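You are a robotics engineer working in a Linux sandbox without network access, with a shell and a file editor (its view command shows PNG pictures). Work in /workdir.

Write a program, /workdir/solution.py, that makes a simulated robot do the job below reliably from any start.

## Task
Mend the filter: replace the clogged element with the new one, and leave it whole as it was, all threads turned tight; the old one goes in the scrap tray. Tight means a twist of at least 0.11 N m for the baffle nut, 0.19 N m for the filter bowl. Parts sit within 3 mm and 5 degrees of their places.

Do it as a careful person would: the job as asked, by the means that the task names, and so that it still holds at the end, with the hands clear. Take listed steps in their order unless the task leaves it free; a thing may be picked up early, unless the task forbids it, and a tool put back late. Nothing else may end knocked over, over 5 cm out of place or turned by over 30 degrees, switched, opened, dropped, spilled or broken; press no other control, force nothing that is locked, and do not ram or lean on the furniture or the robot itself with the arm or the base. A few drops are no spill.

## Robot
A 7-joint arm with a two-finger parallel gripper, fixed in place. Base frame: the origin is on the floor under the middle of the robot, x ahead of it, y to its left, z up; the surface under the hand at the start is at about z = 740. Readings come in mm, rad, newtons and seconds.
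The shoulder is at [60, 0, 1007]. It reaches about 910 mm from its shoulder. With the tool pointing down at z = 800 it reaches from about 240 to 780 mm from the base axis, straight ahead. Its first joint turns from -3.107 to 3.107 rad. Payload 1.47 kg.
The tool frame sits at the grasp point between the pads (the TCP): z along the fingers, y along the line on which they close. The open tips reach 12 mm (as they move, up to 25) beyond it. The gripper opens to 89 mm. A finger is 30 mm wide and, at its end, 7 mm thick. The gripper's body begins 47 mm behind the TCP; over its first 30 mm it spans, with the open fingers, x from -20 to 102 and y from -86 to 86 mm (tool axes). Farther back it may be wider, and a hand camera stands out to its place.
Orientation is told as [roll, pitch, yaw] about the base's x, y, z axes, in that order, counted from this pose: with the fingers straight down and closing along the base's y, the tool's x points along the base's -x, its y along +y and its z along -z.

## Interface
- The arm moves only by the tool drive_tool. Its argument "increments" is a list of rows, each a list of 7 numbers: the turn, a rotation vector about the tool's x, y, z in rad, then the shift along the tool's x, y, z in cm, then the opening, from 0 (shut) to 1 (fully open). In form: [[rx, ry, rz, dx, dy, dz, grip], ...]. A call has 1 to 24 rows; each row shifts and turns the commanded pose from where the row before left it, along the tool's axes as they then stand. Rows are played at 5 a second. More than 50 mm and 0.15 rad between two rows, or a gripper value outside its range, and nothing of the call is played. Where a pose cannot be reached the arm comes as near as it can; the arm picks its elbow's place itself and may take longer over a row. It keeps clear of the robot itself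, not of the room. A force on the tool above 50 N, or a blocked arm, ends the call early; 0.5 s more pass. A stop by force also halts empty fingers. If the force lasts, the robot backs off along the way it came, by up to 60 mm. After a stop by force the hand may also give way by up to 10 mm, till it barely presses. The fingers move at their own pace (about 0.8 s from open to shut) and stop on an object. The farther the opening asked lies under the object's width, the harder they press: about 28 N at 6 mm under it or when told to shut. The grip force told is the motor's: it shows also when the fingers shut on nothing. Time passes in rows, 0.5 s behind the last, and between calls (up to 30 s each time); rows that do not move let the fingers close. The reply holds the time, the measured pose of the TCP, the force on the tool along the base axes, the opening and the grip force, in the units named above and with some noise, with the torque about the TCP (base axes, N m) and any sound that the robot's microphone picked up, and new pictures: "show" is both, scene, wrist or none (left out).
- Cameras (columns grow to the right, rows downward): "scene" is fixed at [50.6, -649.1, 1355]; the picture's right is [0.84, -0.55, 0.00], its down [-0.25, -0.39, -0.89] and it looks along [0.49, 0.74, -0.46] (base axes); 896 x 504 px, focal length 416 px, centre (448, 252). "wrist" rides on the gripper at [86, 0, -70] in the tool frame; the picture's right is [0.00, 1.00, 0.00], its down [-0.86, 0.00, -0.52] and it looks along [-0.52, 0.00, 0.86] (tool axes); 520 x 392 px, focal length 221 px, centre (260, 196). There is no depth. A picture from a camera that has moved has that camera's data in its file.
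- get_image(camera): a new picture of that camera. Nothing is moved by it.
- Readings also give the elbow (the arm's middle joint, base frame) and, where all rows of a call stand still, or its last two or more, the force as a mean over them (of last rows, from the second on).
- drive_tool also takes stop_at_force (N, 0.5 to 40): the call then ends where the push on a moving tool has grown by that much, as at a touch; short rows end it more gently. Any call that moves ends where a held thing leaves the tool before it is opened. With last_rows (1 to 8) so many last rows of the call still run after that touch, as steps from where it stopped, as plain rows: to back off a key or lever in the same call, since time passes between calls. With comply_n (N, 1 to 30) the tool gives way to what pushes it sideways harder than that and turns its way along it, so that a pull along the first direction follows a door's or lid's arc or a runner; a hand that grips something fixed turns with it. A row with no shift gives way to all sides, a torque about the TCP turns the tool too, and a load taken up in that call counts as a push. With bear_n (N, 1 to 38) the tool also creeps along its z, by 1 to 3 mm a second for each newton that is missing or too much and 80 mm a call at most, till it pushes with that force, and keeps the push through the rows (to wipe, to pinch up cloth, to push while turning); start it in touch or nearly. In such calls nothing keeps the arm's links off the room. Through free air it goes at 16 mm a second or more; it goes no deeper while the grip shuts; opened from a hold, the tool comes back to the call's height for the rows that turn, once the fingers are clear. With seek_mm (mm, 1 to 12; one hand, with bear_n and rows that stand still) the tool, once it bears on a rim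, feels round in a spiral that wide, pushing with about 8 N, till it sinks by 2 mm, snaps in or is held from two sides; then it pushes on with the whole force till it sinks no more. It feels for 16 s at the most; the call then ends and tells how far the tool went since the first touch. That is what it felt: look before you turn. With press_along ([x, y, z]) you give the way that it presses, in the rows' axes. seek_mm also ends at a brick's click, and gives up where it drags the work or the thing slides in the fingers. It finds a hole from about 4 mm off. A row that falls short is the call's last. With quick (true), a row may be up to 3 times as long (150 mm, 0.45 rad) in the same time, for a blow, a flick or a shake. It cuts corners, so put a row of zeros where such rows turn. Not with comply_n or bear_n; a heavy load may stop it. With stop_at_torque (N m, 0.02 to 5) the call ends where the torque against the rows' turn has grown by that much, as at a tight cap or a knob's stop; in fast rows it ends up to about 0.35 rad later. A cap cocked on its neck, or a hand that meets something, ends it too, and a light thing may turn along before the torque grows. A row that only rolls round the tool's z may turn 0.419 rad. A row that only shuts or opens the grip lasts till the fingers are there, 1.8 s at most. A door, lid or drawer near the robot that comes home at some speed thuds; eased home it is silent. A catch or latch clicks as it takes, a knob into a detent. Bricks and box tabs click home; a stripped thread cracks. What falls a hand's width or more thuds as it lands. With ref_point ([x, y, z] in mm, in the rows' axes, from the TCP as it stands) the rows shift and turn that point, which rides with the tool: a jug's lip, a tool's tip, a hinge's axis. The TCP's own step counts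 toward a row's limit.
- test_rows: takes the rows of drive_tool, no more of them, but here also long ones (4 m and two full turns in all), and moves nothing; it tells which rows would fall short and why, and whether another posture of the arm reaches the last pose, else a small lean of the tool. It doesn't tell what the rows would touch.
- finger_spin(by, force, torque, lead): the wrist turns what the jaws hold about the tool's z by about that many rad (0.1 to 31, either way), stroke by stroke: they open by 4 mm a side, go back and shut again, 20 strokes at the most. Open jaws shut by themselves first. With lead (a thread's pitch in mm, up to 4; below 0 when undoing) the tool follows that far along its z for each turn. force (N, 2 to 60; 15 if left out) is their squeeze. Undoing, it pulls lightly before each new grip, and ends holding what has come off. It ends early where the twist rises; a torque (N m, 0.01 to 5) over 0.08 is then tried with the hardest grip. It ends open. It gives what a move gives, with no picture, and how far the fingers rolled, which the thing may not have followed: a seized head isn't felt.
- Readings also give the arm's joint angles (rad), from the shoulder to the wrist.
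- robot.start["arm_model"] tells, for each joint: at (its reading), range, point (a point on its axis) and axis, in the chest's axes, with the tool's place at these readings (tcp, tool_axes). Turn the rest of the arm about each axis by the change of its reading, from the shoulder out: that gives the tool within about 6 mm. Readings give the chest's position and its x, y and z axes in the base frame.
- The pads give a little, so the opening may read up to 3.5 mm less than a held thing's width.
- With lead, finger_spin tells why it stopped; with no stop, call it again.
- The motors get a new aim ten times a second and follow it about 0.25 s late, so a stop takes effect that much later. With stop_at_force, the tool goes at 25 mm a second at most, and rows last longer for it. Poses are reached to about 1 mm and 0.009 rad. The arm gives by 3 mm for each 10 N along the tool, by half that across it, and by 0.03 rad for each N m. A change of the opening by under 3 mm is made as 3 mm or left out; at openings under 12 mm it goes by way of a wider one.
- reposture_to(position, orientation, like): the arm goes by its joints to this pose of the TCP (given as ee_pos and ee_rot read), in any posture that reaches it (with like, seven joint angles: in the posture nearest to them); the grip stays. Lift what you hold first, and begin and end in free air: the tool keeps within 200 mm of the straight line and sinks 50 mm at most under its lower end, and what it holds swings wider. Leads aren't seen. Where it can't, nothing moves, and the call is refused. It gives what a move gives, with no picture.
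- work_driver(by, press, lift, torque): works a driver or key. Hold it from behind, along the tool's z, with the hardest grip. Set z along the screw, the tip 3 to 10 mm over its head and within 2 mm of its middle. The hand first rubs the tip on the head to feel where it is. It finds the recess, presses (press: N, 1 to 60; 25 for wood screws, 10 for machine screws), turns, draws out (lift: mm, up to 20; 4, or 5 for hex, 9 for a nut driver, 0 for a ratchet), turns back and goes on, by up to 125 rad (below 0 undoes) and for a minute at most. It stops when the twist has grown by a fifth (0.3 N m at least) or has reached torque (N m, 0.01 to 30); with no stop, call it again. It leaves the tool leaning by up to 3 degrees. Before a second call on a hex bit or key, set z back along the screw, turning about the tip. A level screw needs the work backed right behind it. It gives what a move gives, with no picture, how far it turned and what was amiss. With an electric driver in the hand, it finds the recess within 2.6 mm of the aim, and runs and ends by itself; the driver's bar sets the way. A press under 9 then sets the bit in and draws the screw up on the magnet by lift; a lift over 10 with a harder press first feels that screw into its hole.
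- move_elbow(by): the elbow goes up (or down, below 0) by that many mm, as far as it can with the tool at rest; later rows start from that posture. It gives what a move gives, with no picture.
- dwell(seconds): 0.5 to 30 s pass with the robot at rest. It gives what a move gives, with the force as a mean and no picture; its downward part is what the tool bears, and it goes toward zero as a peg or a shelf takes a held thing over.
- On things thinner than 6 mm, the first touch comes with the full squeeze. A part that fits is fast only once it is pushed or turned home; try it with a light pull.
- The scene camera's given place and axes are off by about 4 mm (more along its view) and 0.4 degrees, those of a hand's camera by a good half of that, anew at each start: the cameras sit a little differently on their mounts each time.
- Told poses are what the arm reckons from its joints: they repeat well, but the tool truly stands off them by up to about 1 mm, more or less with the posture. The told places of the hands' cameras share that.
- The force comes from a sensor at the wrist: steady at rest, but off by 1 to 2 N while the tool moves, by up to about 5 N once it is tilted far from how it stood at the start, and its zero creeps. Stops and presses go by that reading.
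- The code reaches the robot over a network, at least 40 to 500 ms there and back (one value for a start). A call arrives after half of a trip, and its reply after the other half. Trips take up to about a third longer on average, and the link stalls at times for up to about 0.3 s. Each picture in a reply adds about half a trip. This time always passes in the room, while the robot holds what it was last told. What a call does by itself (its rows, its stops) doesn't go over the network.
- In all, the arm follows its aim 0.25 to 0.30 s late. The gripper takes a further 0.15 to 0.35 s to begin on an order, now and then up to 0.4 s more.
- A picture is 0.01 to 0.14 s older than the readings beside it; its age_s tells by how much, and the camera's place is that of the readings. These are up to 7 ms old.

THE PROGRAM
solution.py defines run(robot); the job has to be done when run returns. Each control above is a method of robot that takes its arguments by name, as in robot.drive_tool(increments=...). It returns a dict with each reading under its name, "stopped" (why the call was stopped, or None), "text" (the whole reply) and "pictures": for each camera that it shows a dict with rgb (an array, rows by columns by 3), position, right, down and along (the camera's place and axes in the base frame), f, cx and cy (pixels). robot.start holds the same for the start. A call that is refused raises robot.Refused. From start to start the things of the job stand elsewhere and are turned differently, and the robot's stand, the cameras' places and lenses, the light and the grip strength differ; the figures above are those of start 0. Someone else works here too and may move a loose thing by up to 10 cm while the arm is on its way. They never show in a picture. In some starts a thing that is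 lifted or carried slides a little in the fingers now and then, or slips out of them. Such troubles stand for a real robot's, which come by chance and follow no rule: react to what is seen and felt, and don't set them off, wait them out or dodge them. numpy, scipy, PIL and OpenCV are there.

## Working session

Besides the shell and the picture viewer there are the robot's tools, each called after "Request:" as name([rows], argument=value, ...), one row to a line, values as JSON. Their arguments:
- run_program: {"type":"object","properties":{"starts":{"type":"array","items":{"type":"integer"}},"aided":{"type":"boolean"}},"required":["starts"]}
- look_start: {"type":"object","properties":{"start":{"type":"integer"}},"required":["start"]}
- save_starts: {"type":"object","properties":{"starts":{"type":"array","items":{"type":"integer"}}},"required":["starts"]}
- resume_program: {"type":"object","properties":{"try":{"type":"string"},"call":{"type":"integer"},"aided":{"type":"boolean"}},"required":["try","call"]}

Start 0 reads:
clock: 0.0
ee_pos: [483.8, -120.0, 1102.5]
ee_rot: [0.0, 0.0, 0.0]
force: [0.0, 0.0, 0.0]
ft_torque: [0.0, 0.0, 0.0]
width: 88.7
grip_force: 0.2
joint angles: [-1.089, -0.171, 0.733, 1.785, 0.113, 1.484, 2.768]
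elbow: [86.2, 26.1, 1301.9]
chest position: [0.1, 0.1, 1007.0]
chest axes: [[1.0, 0.0, 0.0], [0.0, 1.0, 0.0], [0.0, 0.0, 1.0]]
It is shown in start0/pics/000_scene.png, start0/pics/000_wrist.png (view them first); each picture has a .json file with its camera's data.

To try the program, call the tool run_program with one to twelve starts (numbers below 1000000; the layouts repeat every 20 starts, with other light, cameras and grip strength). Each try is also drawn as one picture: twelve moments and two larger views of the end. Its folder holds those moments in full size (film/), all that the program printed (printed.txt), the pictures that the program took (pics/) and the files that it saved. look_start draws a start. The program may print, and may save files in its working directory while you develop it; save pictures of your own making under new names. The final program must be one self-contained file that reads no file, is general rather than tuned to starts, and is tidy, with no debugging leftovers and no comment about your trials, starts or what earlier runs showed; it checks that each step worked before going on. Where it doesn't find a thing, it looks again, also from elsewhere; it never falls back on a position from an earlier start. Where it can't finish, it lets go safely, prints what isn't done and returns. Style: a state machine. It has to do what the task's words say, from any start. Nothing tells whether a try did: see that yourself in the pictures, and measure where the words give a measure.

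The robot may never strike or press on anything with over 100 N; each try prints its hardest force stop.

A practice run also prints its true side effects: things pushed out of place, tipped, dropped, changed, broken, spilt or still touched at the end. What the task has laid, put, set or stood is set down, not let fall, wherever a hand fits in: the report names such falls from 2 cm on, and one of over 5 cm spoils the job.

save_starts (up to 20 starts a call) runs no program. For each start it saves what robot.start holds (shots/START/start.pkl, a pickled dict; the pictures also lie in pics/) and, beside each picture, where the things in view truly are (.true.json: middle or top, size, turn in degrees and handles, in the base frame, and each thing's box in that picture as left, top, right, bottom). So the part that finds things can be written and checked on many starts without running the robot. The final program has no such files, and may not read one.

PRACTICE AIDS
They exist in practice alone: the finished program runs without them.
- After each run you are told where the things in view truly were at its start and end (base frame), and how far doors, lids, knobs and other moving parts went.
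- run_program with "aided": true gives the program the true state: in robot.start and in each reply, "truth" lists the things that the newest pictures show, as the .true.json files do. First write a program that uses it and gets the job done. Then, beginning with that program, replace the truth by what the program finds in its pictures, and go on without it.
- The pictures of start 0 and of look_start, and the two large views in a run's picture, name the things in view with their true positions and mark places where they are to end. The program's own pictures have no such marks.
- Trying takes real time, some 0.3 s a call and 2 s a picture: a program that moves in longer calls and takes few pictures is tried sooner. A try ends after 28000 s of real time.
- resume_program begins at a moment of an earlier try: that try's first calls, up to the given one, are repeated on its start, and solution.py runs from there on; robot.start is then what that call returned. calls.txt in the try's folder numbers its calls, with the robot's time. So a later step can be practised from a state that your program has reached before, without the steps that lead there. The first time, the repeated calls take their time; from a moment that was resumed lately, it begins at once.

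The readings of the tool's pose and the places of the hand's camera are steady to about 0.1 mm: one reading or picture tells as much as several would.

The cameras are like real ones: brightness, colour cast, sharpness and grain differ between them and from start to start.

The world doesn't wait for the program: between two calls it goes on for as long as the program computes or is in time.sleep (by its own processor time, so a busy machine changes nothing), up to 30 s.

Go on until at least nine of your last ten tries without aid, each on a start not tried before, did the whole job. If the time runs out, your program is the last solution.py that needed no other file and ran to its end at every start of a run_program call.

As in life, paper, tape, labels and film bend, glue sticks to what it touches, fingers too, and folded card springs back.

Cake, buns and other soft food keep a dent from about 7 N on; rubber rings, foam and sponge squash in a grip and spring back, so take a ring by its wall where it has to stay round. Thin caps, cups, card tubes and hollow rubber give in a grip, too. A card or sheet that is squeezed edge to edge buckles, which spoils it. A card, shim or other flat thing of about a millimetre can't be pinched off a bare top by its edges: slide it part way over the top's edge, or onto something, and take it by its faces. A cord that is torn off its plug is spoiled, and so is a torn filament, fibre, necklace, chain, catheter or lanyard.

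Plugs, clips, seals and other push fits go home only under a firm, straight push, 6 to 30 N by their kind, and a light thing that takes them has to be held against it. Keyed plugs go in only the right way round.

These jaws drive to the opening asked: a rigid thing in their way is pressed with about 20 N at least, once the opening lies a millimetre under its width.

```bash
cd /workdir; ls -laR . | head -50; cat start0/pics/*.json; nproc; free -g; python3 -c "import numpy, scipy, cv2, PIL, sys; print(sys.version, numpy.__version__, scipy.__version__, cv2.__version__)"
```

```text
.:
total 16
drwxr-xr-x  4 agent agent 4096 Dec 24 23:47 .
drwxr-xr-x 22 root  root  4096 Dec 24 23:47 ..
drwxr-xr-x  2 agent agent 4096 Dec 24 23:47 pics
drwxr-xr-x  3 agent agent 4096 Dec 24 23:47 start0

./pics:
total 8
drwxr-xr-x 2 agent agent 4096 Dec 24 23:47 .
drwxr-xr-x 4 agent agent 4096 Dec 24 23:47 ..

./start0:
total 12
drwxr-xr-x 3 agent agent 4096 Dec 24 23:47 .
drwxr-xr-x 4 agent agent 4096 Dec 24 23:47 ..
drwxr-xr-x 2 agent agent 4096 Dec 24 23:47 pics

./start0/pics:
total 944
drwxr-xr-x 2 agent agent   4096 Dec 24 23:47 .
drwxr-xr-x 3 agent agent   4096 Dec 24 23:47 ..
-rw-r--r-- 1 agent agent    195 Jan  1  1970 000_scene.json
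-rw-r--r-- 1 agent agent 643634 Jan  1  1970 000_scene.png
-rw-r--r-- 1 agent agent    196 Jan  1  1970 000_wrist.json
-rw-r--r-- 1 agent agent 302172 Jan  1  1970 000_wrist.png
{"position": [50.6, -649.1, 1355.0], "right": [0.8366, -0.5478, 0.0], "down": [-0.2527, -0.3858, -0.8873], "along": [0.4861, 0.7423, -0.4612], "f": 416.3, "cx": 448.0, "cy": 252.0, "age_s": 0.09}{"position": [399.4, -120.4, 1172.9], "right": [0.0001, 1.0, -0.0001], "down": [0.8571, -0.0001, 0.5151], "along": [0.5151, -0.0001, -0.8571], "f": 221.2, "cx": 260.0, "cy": 196.0, "age_s": 0.091}2
               total        used        free      shared  buff/cache   available
Mem:               3           0           3           0           0           3
Swap:              0           0           0
3.13.15 (main, Aug  5 2026, 12:25:43) [GCC 15.3.0] 2.3.5 1.16.1 4.12.0
```

View /workdir/start0/pics/000_scene.png

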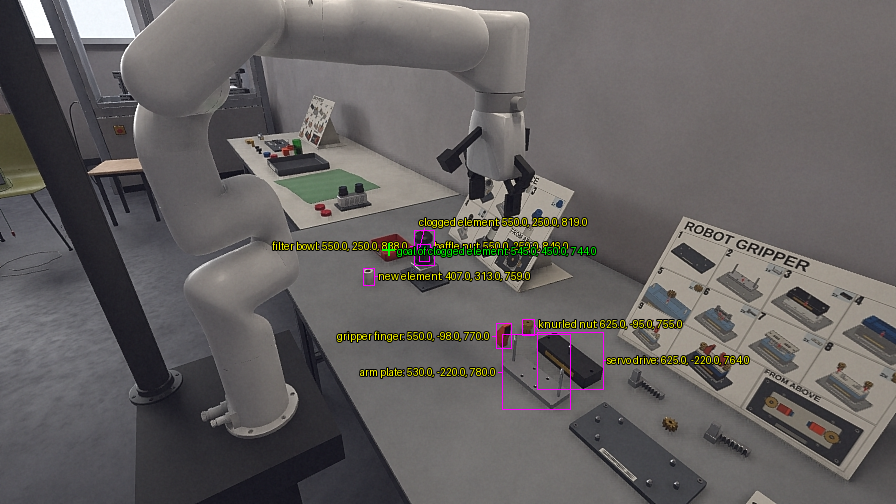

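View /workdir/start0/pics/000_wrist.png

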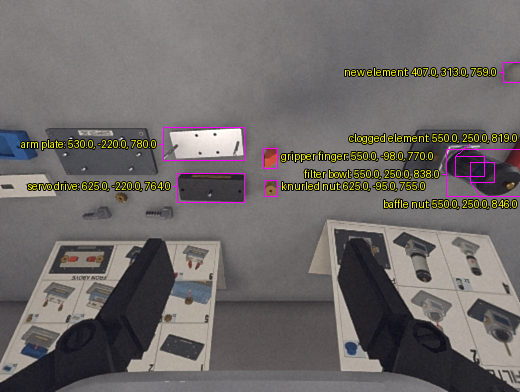

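Request:
save_starts(starts=[0,1,2,3,4,5,6,7,8,9,10,11,12,13,14,15,16,17,18,19])

```text
shots/0: start.pkl, pics/000_scene.true.json, pics/000_wrist.true.json
shots/1: start.pkl, pics/000_scene.true.json, pics/000_wrist.true.json
shots/2: start.pkl, pics/000_scene.true.json, pics/000_wrist.true.json
shots/3: start.pkl, pics/000_scene.true.json, pics/000_wrist.true.json
shots/4: start.pkl, pics/000_scene.true.json, pics/000_wrist.true.json
shots/5: start.pkl, pics/000_scene.true.json, pics/000_wrist.true.json
shots/6: start.pkl, pics/000_scene.true.json, pics/000_wrist.true.json
shots/7: start.pkl, pics/000_scene.true.json, pics/000_wrist.true.json
shots/8: start.pkl, pics/000_scene.true.json, pics/000_wrist.true.json
shots/9: start.pkl, pics/000_scene.true.json, pics/000_wrist.true.json
shots/10: start.pkl, pics/000_scene.true.json, pics/000_wrist.true.json
shots/11: start.pkl, pics/000_scene.true.json, pics/000_wrist.true.json
shots/12: start.pkl, pics/000_scene.true.json, pics/000_wrist.true.json
shots/13: start.pkl, pics/000_scene.true.json, pics/000_wrist.true.json
shots/14: start.pkl, pics/000_scene.true.json, pics/000_wrist.true.json
shots/15: start.pkl, pics/000_scene.true.json, pics/000_wrist.true.json
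shots/16: start.pkl, pics/000_scene.true.json, pics/000_wrist.true.json
shots/17: start.pkl, pics/000_scene.true.json, pics/000_wrist.true.json
shots/18: start.pkl, pics/000_scene.true.json, pics/000_wrist.true.json
shots/19: start.pkl, pics/000_scene.true.json, pics/000_wrist.true.json
```

Request:
look_start(start=1)

```text
clock: 0.0
ee_pos: [207.1, 347.6, 1067.3]
ee_rot: [0.0, 0.0, 0.0]
force: [0.0, 0.0, 0.0]
ft_torque: [0.0, 0.0, 0.0]
width: 88.8
grip_force: 0.2
joint angles: [1.164, -0.344, 0.005, 2.1, 0.002, 1.388, -1.974]
elbow: [40.2, -45.1, 1301.1]
chest position: [-0.0, 0.0, 1007.0]
chest axes: [[1.0, 0.0, 0.0], [0.0, 1.0, 0.0], [0.0, 0.0, 1.0]]
pictures: runs/002_start1/pics/000_scene.png, runs/002_start1/pics/000_wrist.png
```

```bash
cd /workdir; cat shots/0/pics/000_scene.true.json; echo; ls -R shots/0; python3 -c "
import pickle,json
s=pickle.load(open('shots/0/start.pkl','rb'))
for k,v in s.items():
    if k=='pictures':
        for c,p in v.items(): print(c,{a:(b if a!='rgb' else b.shape) for a,b in p.items()})
    else: print(k,v)
for i in range(20):
    s=pickle.load(open(f'shots/{i}/start.pkl','rb'))
    print(i,s['ee_pos'],s['ee_rot'],s['pictures']['scene']['position'],s['pictures']['scene']['f'],s['pictures']['wrist']['f'], s['chest_position'] if 'chest_position' in s else None)
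"
```

```text
{"time_s": 0.0, "things": [{"name": "new element", "centre": [407.0, 313.0, 759.0], "size": [28.0, 28.0, 38.0], "yaw": 60.0, "tilt": 0, "foot_top_z": [740.0, 778.0], "box": [363, 268, 374, 285]}, {"name": "baffle nut", "centre": [550.0, 250.0, 846.0], "size": [36.0, 36.0, 17.0], "yaw": -90.0, "tilt": 0, "foot_top_z": [838.0, 855.0], "box": [417, 244, 430, 250]}, {"name": "filter bowl", "centre": [550.0, 250.0, 838.0], "size": [53.0, 53.0, 100.0], "yaw": -90.0, "tilt": 0, "foot_top_z": [788.0, 888.0], "box": [414, 230, 434, 265]}, {"name": "clogged element", "centre": [550.0, 250.0, 819.0], "size": [28.0, 28.0, 38.0], "yaw": -90.0, "tilt": 0, "foot_top_z": [800.0, 838.0], "box": [419, 249, 429, 261]}, {"name": "scrap", "top": [545.0, 450.0, 744.0], "size": [114.0, 94.0], "yaw": -90.0}, {"name": "gripper finger", "centre": [550.0, -98.0, 770.0], "size": [26.0, 18.0, 60.0], "yaw": -90.0, "tilt": 0, "foot_top_z": [740.0, 800.0], "box": [496, 323, 511, 348]}, {"name": "arm plate", "centre": [530.0, -220.0, 780.0], "size": [136.0, 53.0, 79.0], "yaw": -87.0, "tilt": 0, "foot_top_z": [740.0, 819.0], "box": [502, 334, 570, 409]}, {"name": "knurled nut", "centre": [625.0, -95.0, 755.0], "size": [26.0, 26.0, 30.0], "yaw": -90.0, "tilt": 0, "foot_top_z": [740.0, 770.0], "box": [522, 319, 534, 335]}, {"name": "servo drive", "centre": [625.0, -220.0, 764.0], "size": [136.0, 53.0, 48.0], "yaw": -92.0, "tilt": 0, "foot_top_z": [740.0, 788.0], "box": [537, 332, 603, 389]}]}
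shots/0:
pics
start.pkl

shots/0/pics:
000_scene.json
000_scene.png
000_scene.true.json
000_wrist.json
000_wrist.png
000_wrist.true.json
stopped None
text clock: 0.0
ee_pos: [483.8, -120.0, 1102.5]
ee_rot: [0.0, 0.0, 0.0]
force: [0.0, 0.0, 0.0]
ft_torque: [0.0, 0.0, 0.0]
width: 88.7
grip_force: 0.2
joint angles: [-1.089, -0.171, 0.733, 1.785, 0.113, 1.484, 2.768]
elbow: [86.2, 26.1, 1301.9]
chest position: [0.1, 0.1, 1007.0]
chest axes: [[1.0, 0.0, 0.0], [0.0, 1.0, 0.0], [0.0, 0.0, 1.0]]
clock 0.0
ee_pos [483.8, -120.0, 1102.5]
ee_rot [0.0, 0.0, 0.0]
force [0.0, 0.0, 0.0]
ft_torque [0.0, 0.0, 0.0]
width 88.7
grip_force 0.2
joint angles [-1.089, -0.171, 0.733, 1.785, 0.113, 1.484, 2.768]
elbow [86.2, 26.1, 1301.9]
chest position [0.1, 0.1, 1007.0]
chest axes [[1.0, 0.0, 0.0], [0.0, 1.0, 0.0], [0.0, 0.0, 1.0]]
scene {'position': array([  50.6, -649.1, 1355. ]), 'right': array([ 0.8366, -0.5478,  0.    ]), 'down': array([-0.2527, -0.3858, -0.8873]), 'along': array([ 0.4861,  0.7423, -0.4612]), 'f': 416.3, 'cx': 448.0, 'cy': 252.0, 'age_s': 0.09, 'rgb': (504, 896, 3)}
wrist {'position': array([ 399.4, -120.4, 1172.9]), 'right': array([ 1.e-04,  1.e+00, -1.e-04]), 'down': array([ 8.571e-01, -1.000e-04,  5.151e-01]), 'along': array([ 5.151e-01, -1.000e-04, -8.571e-01]), 'f': 221.2, 'cx': 260.0, 'cy': 196.0, 'age_s': 0.091, 'rgb': (392, 520, 3)}
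arm_model {'at': [-1.08821, -0.17104, 0.73251, 1.78617, 0.11432, 1.48405, 2.76879], 'range': [[-3.05433, 3.05433], [-2.02458, 2.05949], [-3.05433, 3.05433], [-0.05236, 3.15905], [-3.05433, 3.05433], [-1.65806, 3.10669], [-3.05433, 3.05433]], 'point': [[60.0, 0.0, 0.0], [60.0, 0.0, 0.0], [36.9, 44.2, 288.7], [85.8, 26.4, 295.4], [413.0, -92.2, 342.3], [413.0, -92.2, 342.3], [483.8, -119.9, 245.2]], 'axis': [[0.0, 0.0, 1.0], [0.8858, 0.464, 0.0], [-0.079, 0.1507, 0.9854], [0.3528, 0.9288, -0.1138], [0.9277, -0.363, -0.087], [0.3644, 0.9312, -0.0002], [-0.0004, -0.0001, -1.0]], 'slides': [False, False, False, False, False, False, False], 'tcp': [483.7, -119.9, 95.4], 'tool_axes': [[-1.0, 0.0001, 0.0004], [0.0001, 1.0, -0.0001], [-0.0004, -0.0001, -1.0]]}
0 [483.8, -120.0, 1102.5] [0.0, 0.0, 0.0] [  50.6 -649.1 1355. ] 416.3 221.2 None
1 [207.1, 347.6, 1067.3] [0.0, 0.0, 0.0] [ 400.   649.1 1354.7] 334.1 221.2 None
2 [401.4, -209.6, 1116.2] [0.002, 0.0, 0.01] [  50.9  649.1 1355.2] 405.3 221.2 None
3 [401.4, 71.8, 1061.6] [0.0, 0.0, 0.0] [ 219.7 -499.2 1354.7] 301.1 221.2 None
4 [415.1, 203.9, 1047.5] [0.0, 0.002, 0.002] [ 219.7 -498.8 1355.1] 291.3 221.2 None
5 [377.7, 102.1, 1063.2] [0.004, -0.004, 0.004] [  50.7 -499.2 1354.9] 374.4 221.2 None
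6 [173.6, 472.6, 1048.9] [0.0, 0.0, 0.0] [ 399.8  649.6 1514.4] 385.0 221.2 None
7 [341.9, 274.1, 1120.8] [-0.002, 0.0, 0.002] [  50.  -498.9 1354.9] 351.9 221.2 None
8 [397.3, 186.4, 1126.0] [0.0, 0.0, 0.0] [  50.1  649.1 1354.6] 355.6 221.2 None
9 [412.5, 106.5, 1089.7] [0.0, 0.0, 0.0] [  51.   650.  1514.8] 295.6 221.2 None
10 [249.5, 324.1, 1084.6] [0.0, 0.0, 0.0] [ 220.7  649.6 1355.1] 301.1 221.2 None
11 [247.5, 263.2, 1046.0] [0.0, -0.002, 0.0] [  50.  -499.  1354.8] 353.0 221.2 None
12 [441.5, -30.1, 1080.4] [0.0, 0.0, 0.0] [  50.8 -649.8 1514.5] 347.1 221.2 None
13 [352.1, 245.6, 1117.9] [0.0, 0.0, 0.0] [  50.3 -498.9 1355.2] 377.5 221.2 None
14 [432.8, 312.9, 1061.8] [0.0, 0.0, 0.0] [  50.  -499.1 1514.7] 363.1 221.2 None
15 [375.1, 273.4, 1114.4] [0.0, 0.0, 0.0] [  49.9 -499.  1354.8] 380.7 221.2 None
16 [446.7, 84.0, 1132.7] [0.0, -0.002, 0.0] [  50.7 -649.1 1355. ] 379.3 221.2 None
17 [463.3, 0.2, 1133.8] [0.0, 0.002, -0.002] [  51.1  499.9 1354.9] 323.6 221.2 None
18 [405.9, 230.8, 1072.7] [0.0, 0.0, 0.0] [  50.9 -649.6 1354.8] 322.3 221.2 None
19 [374.7, 256.9, 1078.5] [-0.002, 0.0, 0.002] [  49.7 -648.9 1514.9] 333.3 221.2 None
```

View /workdir/runs/002_start1/pics/000_scene.png

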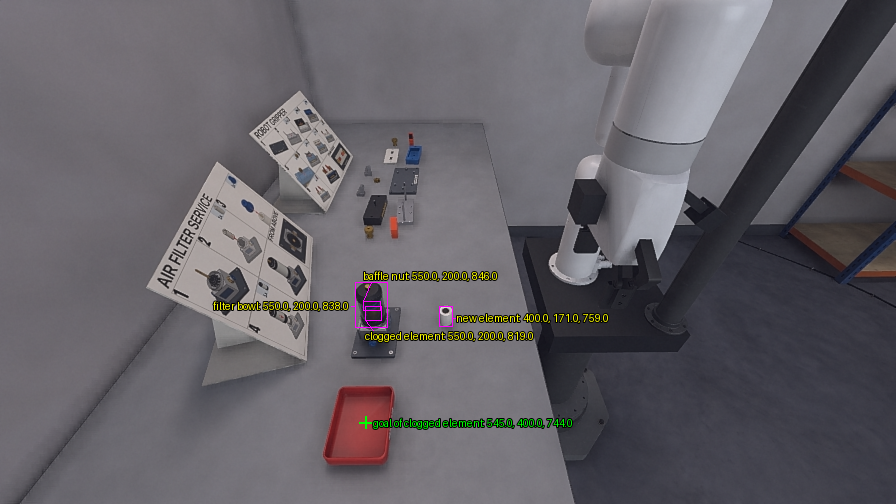

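View /workdir/runs/002_start1/pics/000_wrist.png

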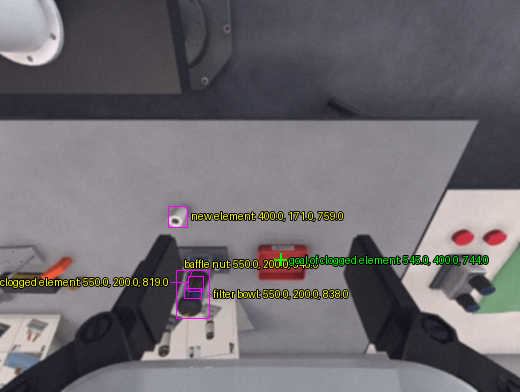

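```bash
cd /workdir; python3 -c "
import json
for i in range(20):
    T={}
    for c in ('scene','wrist'):
        for t in json.load(open(f'shots/{i}/pics/000_{c}.true.json'))['things']: T[t['name']]=t
    print('---',i)
    for n,t in T.items():
        print('   ',n,t.get('centre',t.get('top')),t['size'],t['yaw'],t.get('foot_top_z'))
"
python3 -c "
from PIL import Image
for k in range(0,20,4):
    im=Image.new('RGB',(896*2,504*2))
    for j in range(4):
        im.paste(Image.open(f'/workdir/shots/{k+j}/pics/000_scene.png'),((j%2)*896,(j//2)*504))
    im.save(f'/workdir/pics/scenes_{k}.png')
"
```

```text
--- 0
    new element [407.0, 313.0, 759.0] [28.0, 28.0, 38.0] 60.0 [740.0, 778.0]
    baffle nut [550.0, 250.0, 846.0] [36.0, 36.0, 17.0] -90.0 [838.0, 855.0]
    filter bowl [550.0, 250.0, 838.0] [53.0, 53.0, 100.0] -90.0 [788.0, 888.0]
    clogged element [550.0, 250.0, 819.0] [28.0, 28.0, 38.0] -90.0 [800.0, 838.0]
    scrap [545.0, 450.0, 744.0] [114.0, 94.0] -90.0 None
    gripper finger [550.0, -98.0, 770.0] [26.0, 18.0, 60.0] -90.0 [740.0, 800.0]
    arm plate [530.0, -220.0, 780.0] [136.0, 53.0, 79.0] -87.0 [740.0, 819.0]
    knurled nut [625.0, -95.0, 755.0] [26.0, 26.0, 30.0] -90.0 [740.0, 770.0]
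    servo drive [625.0, -220.0, 764.0] [136.0, 53.0, 48.0] -92.0 [740.0, 788.0]
--- 1
    new element [400.0, 171.0, 759.0] [28.0, 28.0, 38.0] 117.0 [740.0, 778.0]
    baffle nut [550.0, 200.0, 846.0] [36.0, 36.0, 17.0] -90.0 [838.0, 855.0]
    filter bowl [550.0, 200.0, 838.0] [53.0, 53.0, 100.0] -90.0 [788.0, 888.0]
    clogged element [550.0, 200.0, 819.0] [28.0, 28.0, 38.0] -90.0 [800.0, 838.0]
    scrap [545.0, 400.0, 744.0] [114.0, 94.0] -90.0 None
--- 2
    new element [719.0, 26.0, 759.0] [28.0, 28.0, 38.0] -151.0 [740.0, 778.0]
    baffle nut [650.0, -50.0, 846.0] [36.0, 36.0, 17.0] -90.0 [838.0, 855.0]
    filter bowl [650.0, -50.0, 838.0] [53.0, 53.0, 100.0] -90.0 [788.0, 888.0]
    clogged element [650.0, -50.0, 819.0] [28.0, 28.0, 38.0] -90.0 [800.0, 838.0]
    scrap [645.0, 150.0, 744.0] [114.0, 94.0] -90.0 None
--- 3
    new element [485.0, 250.0, 759.0] [28.0, 28.0, 38.0] 96.0 [740.0, 778.0]
    baffle nut [424.0, 495.0, 846.0] [36.0, 36.0, 17.0] -45.0 [838.0, 855.0]
    filter bowl [424.0, 495.0, 838.0] [53.0, 53.0, 100.0] -45.0 [788.0, 888.0]
    clogged element [424.0, 495.0, 819.0] [28.0, 28.0, 38.0] -45.0 [800.0, 838.0]
    scrap [279.0, 633.0, 744.0] [114.0, 94.0] -45.0 None
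    gripper finger [670.0, 249.0, 770.0] [26.0, 18.0, 60.0] -45.0 [740.0, 800.0]
--- 4
    new element [671.0, 61.0, 759.0] [28.0, 28.0, 38.0] 142.0 [740.0, 778.0]
    baffle nut [600.0, 200.0, 846.0] [36.0, 36.0, 17.0] -90.0 [838.0, 855.0]
    filter bowl [600.0, 200.0, 838.0] [53.0, 53.0, 100.0] -90.0 [788.0, 888.0]
    clogged element [600.0, 200.0, 819.0] [28.0, 28.0, 38.0] -90.0 [800.0, 838.0]
    scrap [595.0, 400.0, 744.0] [114.0, 94.0] -90.0 None
    scrap tray [595.0, 400.0, 755.0] [120.0, 100.0, 30.0] -90.0 [740.0, 770.0]
--- 5
    new element [525.0, 111.0, 759.0] [28.0, 28.0, 38.0] -129.0 [740.0, 778.0]
    baffle nut [600.0, 250.0, 846.0] [36.0, 36.0, 17.0] -90.0 [838.0, 855.0]
    filter bowl [600.0, 250.0, 838.0] [53.0, 53.0, 100.0] -90.0 [788.0, 888.0]
    clogged element [600.0, 250.0, 819.0] [28.0, 28.0, 38.0] -90.0 [800.0, 838.0]
    scrap [595.0, 450.0, 744.0] [114.0, 94.0] -90.0 None
    gripper finger [600.0, -98.0, 770.0] [26.0, 18.0, 60.0] -90.0 [740.0, 800.0]
--- 6
    new element [450.0, 220.0, 759.0] [28.0, 28.0, 38.0] -110.0 [740.0, 778.0]
    baffle nut [550.0, 250.0, 846.0] [36.0, 36.0, 17.0] -90.0 [838.0, 855.0]
    filter bowl [550.0, 250.0, 838.0] [53.0, 53.0, 100.0] -90.0 [788.0, 888.0]
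    clogged element [550.0, 250.0, 819.0] [28.0, 28.0, 38.0] -90.0 [800.0, 838.0]
    scrap [545.0, 450.0, 744.0] [114.0, 94.0] -90.0 None
--- 7
    new element [494.0, 327.0, 759.0] [28.0, 28.0, 38.0] 119.0 [740.0, 778.0]
    baffle nut [650.0, 250.0, 846.0] [36.0, 36.0, 17.0] -90.0 [838.0, 855.0]
    filter bowl [650.0, 250.0, 838.0] [53.0, 53.0, 100.0] -90.0 [788.0, 888.0]
    clogged element [650.0, 250.0, 819.0] [28.0, 28.0, 38.0] -90.0 [800.0, 838.0]
    scrap [645.0, 450.0, 744.0] [114.0, 94.0] -90.0 None
--- 8
    new element [630.0, 166.0, 759.0] [28.0, 28.0, 38.0] -177.0 [740.0, 778.0]
    baffle nut [550.0, 150.0, 846.0] [36.0, 36.0, 17.0] -90.0 [838.0, 855.0]
    filter bowl [550.0, 150.0, 838.0] [53.0, 53.0, 100.0] -90.0 [788.0, 888.0]
    clogged element [550.0, 150.0, 819.0] [28.0, 28.0, 38.0] -90.0 [800.0, 838.0]
    scrap [545.0, 350.0, 744.0] [114.0, 94.0] -90.0 None
    scrap tray [545.0, 350.0, 755.0] [120.0, 100.0, 30.0] -90.0 [740.0, 770.0]
--- 9
    new element [401.0, 299.0, 759.0] [28.0, 28.0, 38.0] 43.0 [740.0, 778.0]
    baffle nut [550.0, 350.0, 846.0] [36.0, 36.0, 17.0] -90.0 [838.0, 855.0]
    filter bowl [550.0, 350.0, 838.0] [53.0, 53.0, 100.0] -90.0 [788.0, 888.0]
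    clogged element [550.0, 350.0, 819.0] [28.0, 28.0, 38.0] -90.0 [800.0, 838.0]
    scrap [545.0, 550.0, 744.0] [114.0, 94.0] -90.0 None
    gripper finger [550.0, 2.0, 770.0] [26.0, 18.0, 60.0] -90.0 [740.0, 800.0]
    knurled nut [625.0, 5.0, 755.0] [26.0, 26.0, 30.0] -90.0 [740.0, 770.0]
    arm plate [530.0, -120.0, 780.0] [136.0, 53.0, 79.0] -87.0 [740.0, 819.0]
--- 10
    new element [608.0, 300.0, 759.0] [28.0, 28.0, 38.0] -78.0 [740.0, 778.0]
    baffle nut [550.0, 200.0, 846.0] [36.0, 36.0, 17.0] -90.0 [838.0, 855.0]
    filter bowl [550.0, 200.0, 838.0] [53.0, 53.0, 100.0] -90.0 [788.0, 888.0]
    clogged element [550.0, 200.0, 819.0] [28.0, 28.0, 38.0] -90.0 [800.0, 838.0]
    scrap [447.0, 158.0, 744.0] [114.0, 94.0] -77.0 None
    scrap tray [447.0, 158.0, 755.0] [120.0, 100.0, 30.0] -77.0 [740.0, 770.0]
--- 11
    new element [584.0, 129.0, 759.0] [28.0, 28.0, 38.0] 125.0 [740.0, 778.0]
    baffle nut [550.0, 300.0, 846.0] [36.0, 36.0, 17.0] -90.0 [838.0, 855.0]
    filter bowl [550.0, 300.0, 838.0] [53.0, 53.0, 100.0] -90.0 [788.0, 888.0]
    clogged element [550.0, 300.0, 819.0] [28.0, 28.0, 38.0] -90.0 [800.0, 838.0]
    scrap [545.0, 500.0, 744.0] [114.0, 94.0] -90.0 None
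--- 12
    new element [626.0, 86.0, 759.0] [28.0, 28.0, 38.0] 58.0 [740.0, 778.0]
    baffle nut [550.0, 150.0, 846.0] [36.0, 36.0, 17.0] -90.0 [838.0, 855.0]
    filter bowl [550.0, 150.0, 838.0] [53.0, 53.0, 100.0] -90.0 [788.0, 888.0]
    clogged element [550.0, 150.0, 819.0] [28.0, 28.0, 38.0] -90.0 [800.0, 838.0]
    scrap [545.0, 350.0, 744.0] [114.0, 94.0] -90.0 None
    gripper finger [550.0, -198.0, 770.0] [26.0, 18.0, 60.0] -90.0 [740.0, 800.0]
    knurled nut [625.0, -195.0, 755.0] [26.0, 26.0, 30.0] -90.0 [740.0, 770.0]
--- 13
    new element [503.0, 67.0, 759.0] [28.0, 28.0, 38.0] -158.0 [740.0, 778.0]
    baffle nut [600.0, 250.0, 846.0] [36.0, 36.0, 17.0] -90.0 [838.0, 855.0]
    filter bowl [600.0, 250.0, 838.0] [53.0, 53.0, 100.0] -90.0 [788.0, 888.0]
    clogged element [600.0, 250.0, 819.0] [28.0, 28.0, 38.0] -90.0 [800.0, 838.0]
    scrap [595.0, 450.0, 744.0] [114.0, 94.0] -90.0 None
--- 14
    new element [475.0, 364.0, 759.0] [28.0, 28.0, 38.0] 11.0 [740.0, 778.0]
    baffle nut [550.0, 300.0, 846.0] [36.0, 36.0, 17.0] -90.0 [838.0, 855.0]
    filter bowl [550.0, 300.0, 838.0] [53.0, 53.0, 100.0] -90.0 [788.0, 888.0]
    clogged element [550.0, 300.0, 819.0] [28.0, 28.0, 38.0] -90.0 [800.0, 838.0]
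    scrap [545.0, 500.0, 744.0] [114.0, 94.0] -90.0 None
    scrap tray [545.0, 500.0, 755.0] [120.0, 100.0, 30.0] -90.0 [740.0, 770.0]
--- 15
    new element [449.0, -15.0, 759.0] [28.0, 28.0, 38.0] -55.0 [740.0, 778.0]
    baffle nut [550.0, 200.0, 846.0] [36.0, 36.0, 17.0] -90.0 [838.0, 855.0]
    filter bowl [550.0, 200.0, 838.0] [53.0, 53.0, 100.0] -90.0 [788.0, 888.0]
    clogged element [550.0, 200.0, 819.0] [28.0, 28.0, 38.0] -90.0 [800.0, 838.0]
    scrap [545.0, 400.0, 744.0] [114.0, 94.0] -90.0 None
    scrap tray [545.0, 400.0, 755.0] [120.0, 100.0, 30.0] -90.0 [740.0, 770.0]
--- 16
    new element [521.0, 320.0, 759.0] [28.0, 28.0, 38.0] 154.0 [740.0, 778.0]
    baffle nut [650.0, 250.0, 846.0] [36.0, 36.0, 17.0] -90.0 [838.0, 855.0]
    filter bowl [650.0, 250.0, 838.0] [53.0, 53.0, 100.0] -90.0 [788.0, 888.0]
    clogged element [650.0, 250.0, 819.0] [28.0, 28.0, 38.0] -90.0 [800.0, 838.0]
    scrap [645.0, 450.0, 744.0] [114.0, 94.0] -90.0 None
--- 17
    new element [382.0, 197.0, 759.0] [28.0, 28.0, 38.0] -19.0 [740.0, 778.0]
    baffle nut [550.0, 250.0, 846.0] [36.0, 36.0, 17.0] -90.0 [838.0, 855.0]
    filter bowl [550.0, 250.0, 838.0] [53.0, 53.0, 100.0] -90.0 [788.0, 888.0]
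    clogged element [550.0, 250.0, 819.0] [28.0, 28.0, 38.0] -90.0 [800.0, 838.0]
    scrap [545.0, 450.0, 744.0] [114.0, 94.0] -90.0 None
    gripper finger [550.0, -98.0, 770.0] [26.0, 18.0, 60.0] -90.0 [740.0, 800.0]
    knurled nut [625.0, -95.0, 755.0] [26.0, 26.0, 30.0] -90.0 [740.0, 770.0]
--- 18
    new element [506.0, 114.0, 759.0] [28.0, 28.0, 38.0] 126.0 [740.0, 778.0]
    baffle nut [600.0, 250.0, 846.0] [36.0, 36.0, 17.0] -90.0 [838.0, 855.0]
    filter bowl [600.0, 250.0, 838.0] [53.0, 53.0, 100.0] -90.0 [788.0, 888.0]
    clogged element [600.0, 250.0, 819.0] [28.0, 28.0, 38.0] -90.0 [800.0, 838.0]
    scrap [595.0, 450.0, 744.0] [114.0, 94.0] -90.0 None
    scrap tray [595.0, 450.0, 755.0] [120.0, 100.0, 30.0] -90.0 [740.0, 770.0]
--- 19
    new element [515.0, 89.0, 759.0] [28.0, 28.0, 38.0] -104.0 [740.0, 778.0]
    baffle nut [600.0, 300.0, 846.0] [36.0, 36.0, 17.0] -90.0 [838.0, 855.0]
    filter bowl [600.0, 300.0, 838.0] [53.0, 53.0, 100.0] -90.0 [788.0, 888.0]
    clogged element [600.0, 300.0, 819.0] [28.0, 28.0, 38.0] -90.0 [800.0, 838.0]
    scrap [595.0, 500.0, 744.0] [114.0, 94.0] -90.0 None
```

View /workdir/pics/scenes_0.png

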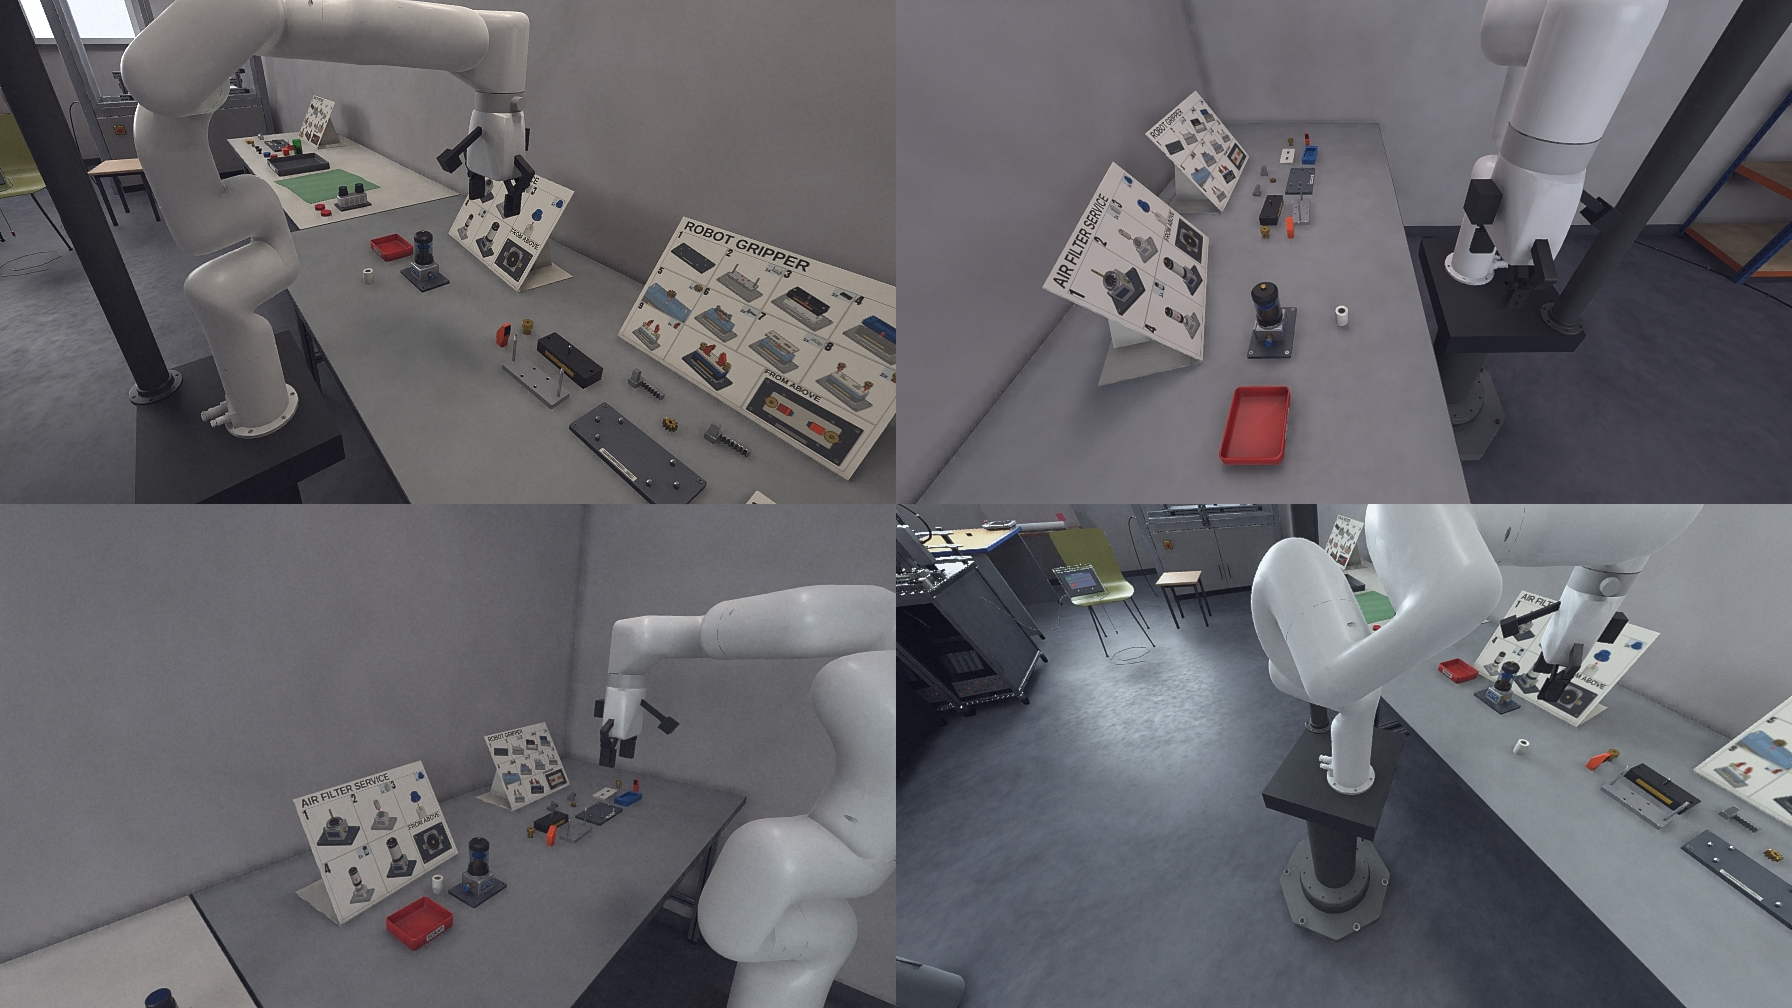

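View /workdir/pics/scenes_8.png

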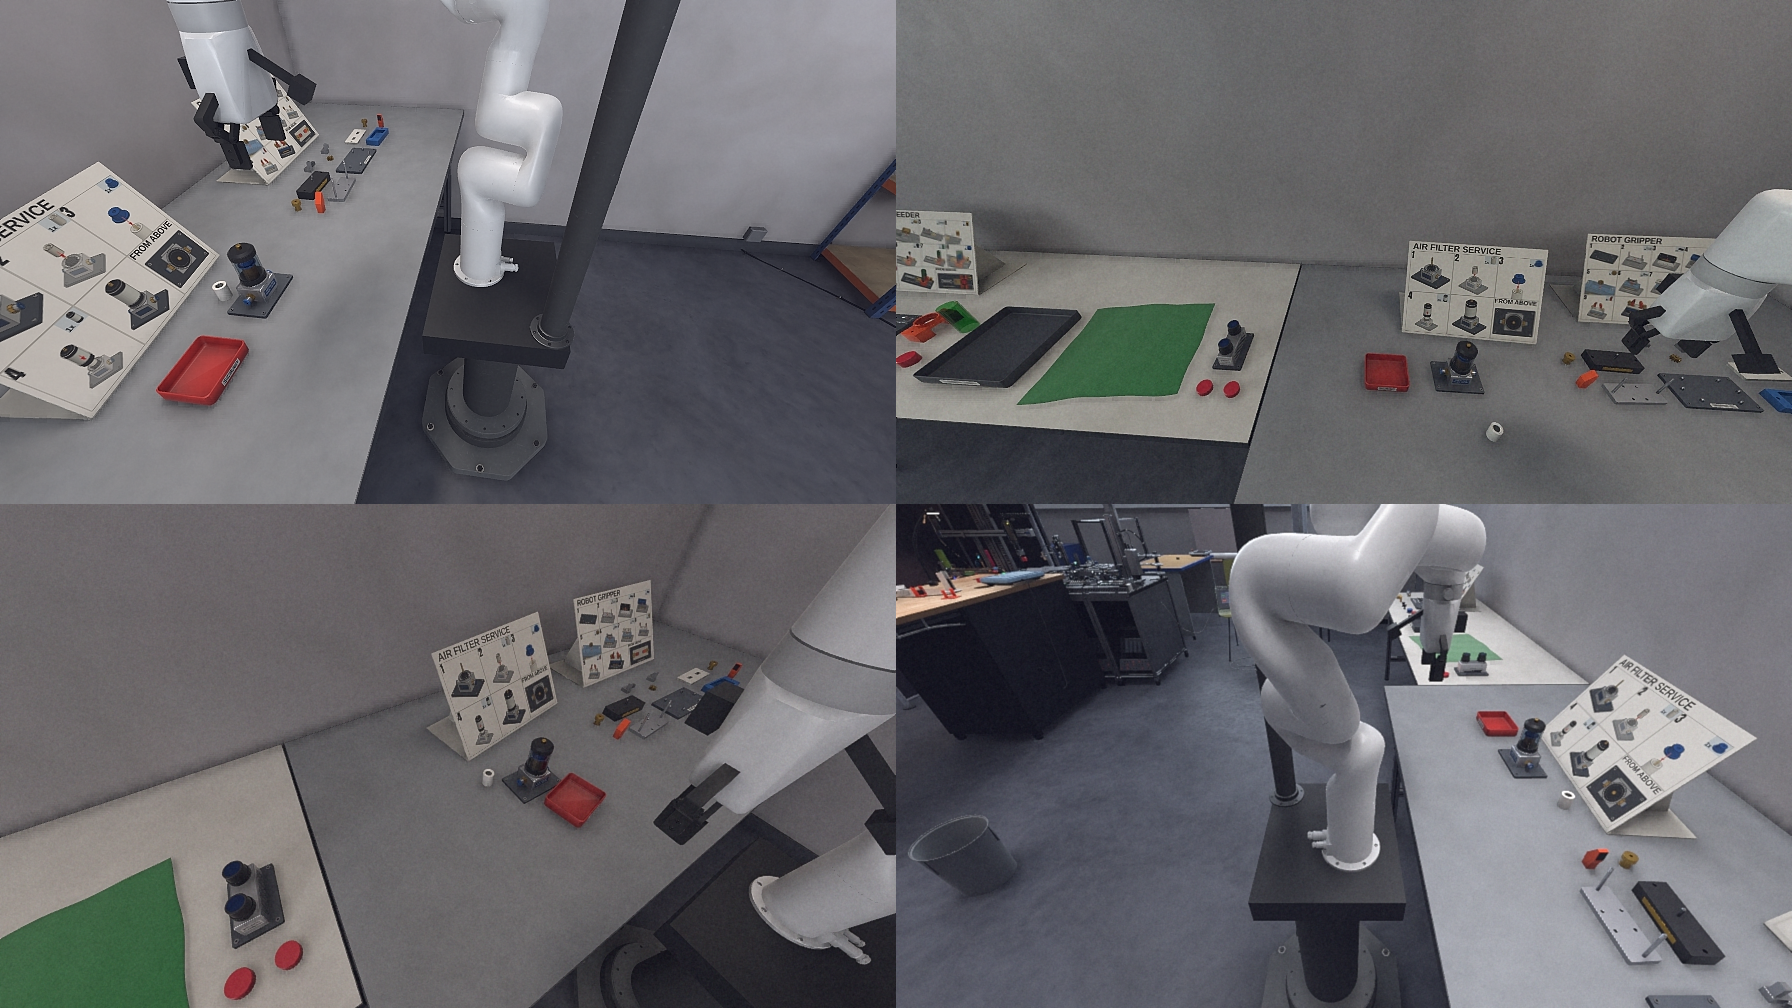

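```bash
mkdir -p /workdir/dev; cd /workdir; cat > dev/base.py <<'EOF'
import numpy as np, cv2, pickle
from scipy.spatial.transform import Rotation as Rot
R0 = np.diag([-1.0, 1.0, -1.0])
def rot_of(rpy):
    return Rot.from_euler('xyz', rpy).as_matrix() @ R0
def down(yaw=0.0, pitch=0.0, roll=0.0):
    return rot_of([roll, pitch, yaw])
class Arm:
    def __init__(s, robot):
        s.r = robot; s.last = robot.start; s.grip = min(1.0, robot.start['width']/89.0); s.log=[]
    @property
    def p(s): return np.array(s.last['ee_pos'], float)
    @property
    def R(s): return rot_of(s.last['ee_rot'])
    def note(s, tag, o):
        s.last = o
        print(tag, 't=%.1f'%o['clock'], 'p', o['ee_pos'], 'r', o['ee_rot'], 'F', o['force'], 'T', o['ft_torque'], 'w', o['width'], 'g', o['grip_force'], 'j7', o['joint angles'][-1], 'STOP' if o['stopped'] else '', o['stopped'] or '')
        known=('clock','ee_pos','ee_rot','force','ft_torque','width','grip_force','joint angles','elbow','chest')
        for l in o['text'].split('\n'):
            if not l.startswith(known): print('     >', l)
        for c,pic in o.get('pictures',{}).items():
            s.log.append((tag,c,pic,o['ee_pos'],o['ee_rot'],o['width'],o.get('truth')))
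        return o
    def rows(s, p, R, step=40.0, turn=0.14, grip=None):
        grip = s.grip if grip is None else grip
        p0, Ra = s.p, s.R
        rv = Rot.from_matrix(Ra.T @ R).as_rotvec()
        d = np.asarray(p, float) - p0
        n = max(1, int(np.ceil(max(np.linalg.norm(d)/step, np.linalg.norm(rv)/turn))))
        out = []
        for i in range(n):
            Ri = Ra @ Rot.from_rotvec(rv*i/n).as_matrix()
            out.append([*(rv/n), *(Ri.T @ d/n/10), grip])
        return [[float(v) for v in r] for r in out]
    def move(s, p, R=None, step=40.0, turn=0.14, grip=None, tag='move', hold=0, **kw):
        R = s.R if R is None else R
        if grip is not None: s.grip = grip
        rows = s.rows(p, R, step, turn) + [[0,0,0,0,0,0,s.grip]]*hold
        show = kw.pop('show', None)
        while rows:
            k = dict(kw)
            if len(rows) <= 24 and show: k['show'] = show
            o = s.note(tag, s.r.drive_tool(increments=rows[:24], **k)); rows = rows[24:]
            if o['stopped']: break
        return o
    def jaws(s, g, n=1, tag='jaws', **kw):
        s.grip = g
        return s.note(tag, s.r.drive_tool(increments=[[0,0,0,0,0,0,g]]*n, **kw))
    def look(s, cam='wrist', tag='look'):
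        o = s.r.get_image(camera=cam)
        s.log.append((tag,cam,o['pictures'][cam],s.last['ee_pos'],s.last['ee_rot'],s.last['width'],o.get('truth')))
        return o
    def save(s):
        pickle.dump(s.log, open('log.pkl','wb'))
def truth(o, name):
    t = o['truth']
    if isinstance(t, dict): t = t.get('things', t)
    for x in t:
        if x['name']==name: return x
EOF
cat dev/base.py > solution.py; cat >> solution.py <<'EOF'
def run(robot):
    a = Arm(robot)
    print(robot.start['truth'])
    print([m for m in dir(robot) if not m.startswith('_')])
    c = np.array([550,250,0.])
    a.move(c+[0,0,1050], down(), show='wrist', hold=2)
    a.move(c+[0,0,960], down(), show='wrist', hold=2)
    a.move(c+[0,0,925], down(), show='both', hold=2)
    a.move(c+[-60,0,930], down(), show='wrist', hold=2)
    a.move(c+[30,0,1000], down(0,-0.5), show='wrist', hold=2)
    a.move(c+[80,-50,980], down(0,-0.5), show='wrist', hold=2)
    a.move(c+[80,50,980], down(0,-0.5), show='wrist', hold=2)
    a.move(c+[-90,0,930], down(0,-0.3), show='wrist', hold=2)
    a.move(c+[-80,0,850], down(0,-0.5), show='wrist', hold=2)
    a.move(c+[-80,0,1000], down(0,0), hold=2)
    o=a.look()
    print(o.keys(), o['text'])
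    a.save()
EOF
```

```text
(no output)
```

Request:
run_program(starts=[0], aided=true)

```text
start 0: the program ran to its end; ended at 22 s after 11 calls; force stops 0; side effects: none; picture: runs/003_start0/film.png
truly, at the start (base frame, mm): new element middle [407.0, 313.0, 759.0], turned 60.0 degrees; baffle nut middle [550.0, 250.0, 846.0], turned -90.0 degrees; filter bowl middle [550.0, 250.0, 838.0], turned -90.0 degrees; clogged element middle [550.0, 250.0, 819.0], turned -90.0 degrees; scrap top [545.0, 450.0, 744.0], turned -90.0 degrees; gripper finger middle [550.0, -98.0, 770.0], turned -90.0 degrees; arm plate middle [530.0, -220.0, 780.0], turned -87.0 degrees; knurled nut middle [625.0, -95.0, 755.0], turned -90.0 degrees; servo drive middle [625.0, -220.0, 764.0], turned -92.0 degrees
truly, at the end (base frame, mm): new element middle [407.0, 313.0, 759.0], turned 60.0 degrees; baffle nut middle [550.0, 250.0, 846.0], turned -90.0 degrees; filter bowl middle [550.0, 250.0, 838.0], turned -90.0 degrees; clogged element middle [550.0, 250.0, 819.0], turned -90.0 degrees; scrap top [545.0, 450.0, 744.0], turned -90.0 degrees; scrap tray middle [545.0, 450.0, 755.0], turned -90.0 degrees; leaflet middle [838.0, 240.0, 873.0], turned -97.0 degrees; gripper finger middle [550.0, -98.0, 770.0], turned -90.0 degrees; knurled nut middle [625.0, -95.0, 755.0], turned -90.0 degrees
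{'name': 'servo drive', 'centre': [625.0, -220.0, 764.0], 'size': [136.0, 53.0, 48.0], 'yaw': -92.0, 'tilt': 0, 'foot_top_z': [740.0, 788.0]}]
['Refused', 'start']
move t=3.1 p [549.7, 250.5, 1050.5] r [0.0, 0.0, 0.0] F [-0.2, 0.3, -0.2] T [-0.04, -0.02, 0.0] w 88.7 g 0.1 j7 3.061  
     > mean force: [-0.02, 0.91, 0.15]
     > joints allow a turn about the tool's z of: [0.0, -6.283]
move t=5.2 p [549.6, 249.2, 959.9] r [0.0, 0.0, 0.0] F [0.0, 0.2, 0.1] T [-0.04, 0.0, 0.0] w 88.7 g 0.1 j7 2.995  
     > mean force: [0.06, 0.25, -0.37]
     > joints allow a turn about the tool's z of: [0.175, -6.283]
move t=6.9 p [550.5, 249.6, 924.8] r [0.0, 0.0, 0.0] F [0.0, 0.5, -0.2] T [-0.07, 0.0, 0.0] w 88.7 g 0.1 j7 2.978  
     > mean force: [0.18, 0.59, -0.63]
     > joints allow a turn about the tool's z of: [0.175, -6.283]
move t=8.9 p [489.8, 250.2, 930.1] r [0.0, 0.0, 0.0] F [0.0, 0.2, -0.1] T [-0.03, 0.01, 0.01] w 88.7 g 0.2 j7 2.967  
     > mean force: [-0.57, -0.02, -0.03]
     > joints allow a turn about the tool's z of: [0.175, -6.283]
move t=11.2 p [580.1, 250.6, 1000.0] r [-0.001, -0.499, 0.0] F [-0.4, -0.2, 0.1] T [0.02, -0.03, 0.01] w 88.7 g 0.0 j7 2.913  
     > mean force: [0.06, -0.29, 0.5]
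     > joints allow a turn about the tool's z of: [0.175, -6.283]
move t=13.0 p [630.3, 200.0, 980.4] r [0.0, -0.499, 0.0] F [-0.4, -0.4, 0.1] T [0.05, -0.04, 0.03] w 88.7 g 0.1 j7 2.786  
     > mean force: [0.05, -0.21, -0.02]
     > joints allow a turn about the tool's z of: [0.175, -6.283]
move t=15.1 p [630.1, 300.2, 979.5] r [-0.001, -0.499, 0.0] F [-0.4, -0.1, 0.3] T [0.01, -0.03, 0.01] w 88.7 g 0.1 j7 3.025  
     > mean force: [-0.41, 0.3, 0.08]
     > joints allow a turn about the tool's z of: [0.0, -6.283]
move t=17.5 p [459.9, 249.8, 929.1] r [0.003, -0.303, -0.005] F [-0.1, 0.0, 0.2] T [0.0, 0.0, 0.0] w 88.7 g 0.0 j7 2.955  
     > mean force: [-0.8, -0.19, -0.08]
     > joints allow a turn about the tool's z of: [0.175, -0.175]
move t=19.4 p [469.9, 250.2, 850.4] r [-0.002, -0.497, 0.006] F [-0.5, -0.3, 0.0] T [0.03, -0.06, 0.02] w 88.7 g 0.1 j7 2.883  
     > mean force: [0.15, 0.13, -0.03]
     > joints allow a turn about the tool's z of: [0.175, -5.934]
move t=21.7 p [469.5, 249.8, 1000.1] r [-0.002, 0.0, -0.004] F [0.1, 0.2, -0.2] T [-0.04, 0.01, 0.0] w 88.7 g 0.2 j7 3.023  
     > mean force: [-0.69, 0.24, 0.43]
     > joints allow a turn about the tool's z of: [0.175, -6.283]
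dict_keys(['stopped', 'text', 'taken', 'truth', 'pictures']) taken
```

```bash
cd /workdir; ls -R runs/003_start0; cat runs/003_start0/calls.txt | cut -c1-200; cat > dev/mont.py <<'EOF'
import sys
from PIL import Image, ImageDraw
out=sys.argv[1]; cols=int(sys.argv[2]); sc=float(sys.argv[3]); fs=sys.argv[4:]
ims=[Image.open(f).convert('RGB') for f in fs]
ims=[i.resize((int(i.width*sc),int(i.height*sc)),Image.LANCZOS) for i in ims]
w=max(i.width for i in ims); h=max(i.height for i in ims)
M=Image.new('RGB',(w*cols,h*((len(ims)+cols-1)//cols)))
for k,(i,f) in enumerate(zip(ims,fs)):
    ImageDraw.Draw(i).text((3,3),'/'.join(f.split('/')[-3:]),fill=(255,255,0))
    M.paste(i,((k%cols)*w,(k//cols)*h))
M.save(out)
EOF
python3 dev/mont.py pics/m.png 3 1.2 $(ls runs/003_start0/pics/*wrist.png | head -10 | tail -9)
```

```text
runs/003_start0:
calls.txt
film
film.png
log.pkl
pics
printed.txt
solution.py

runs/003_start0/film:
00_0s.png
01_0s.png
02_5s.png
03_5s.png
04_7s.png
05_7s.png
06_13s.png
07_13s.png
08_19s.png
09_19s.png
10_22s.png
11_22s.png

runs/003_start0/pics:
000_scene.json
000_scene.png
000_wrist.json
000_wrist.png
001_wrist.json
001_wrist.png
002_wrist.json
002_wrist.png
004_scene.json
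004_scene.png
004_wrist.json
004_wrist.png
005_wrist.json
005_wrist.png
006_wrist.json
006_wrist.png
007_wrist.json
007_wrist.png
009_wrist.json
009_wrist.png
010_wrist.json
010_wrist.png
011_wrist.json
011_wrist.png
014_wrist.json
014_wrist.png
1 3.1 s drive_tool
2 5.2 s drive_tool
3 6.9 s drive_tool
4 8.9 s drive_tool
5 11.2 s drive_tool
6 13.0 s drive_tool
7 15.1 s drive_tool
8 17.5 s drive_tool
9 19.4 s drive_tool
10 21.7 s drive_tool
11 22.0 s get_image
```

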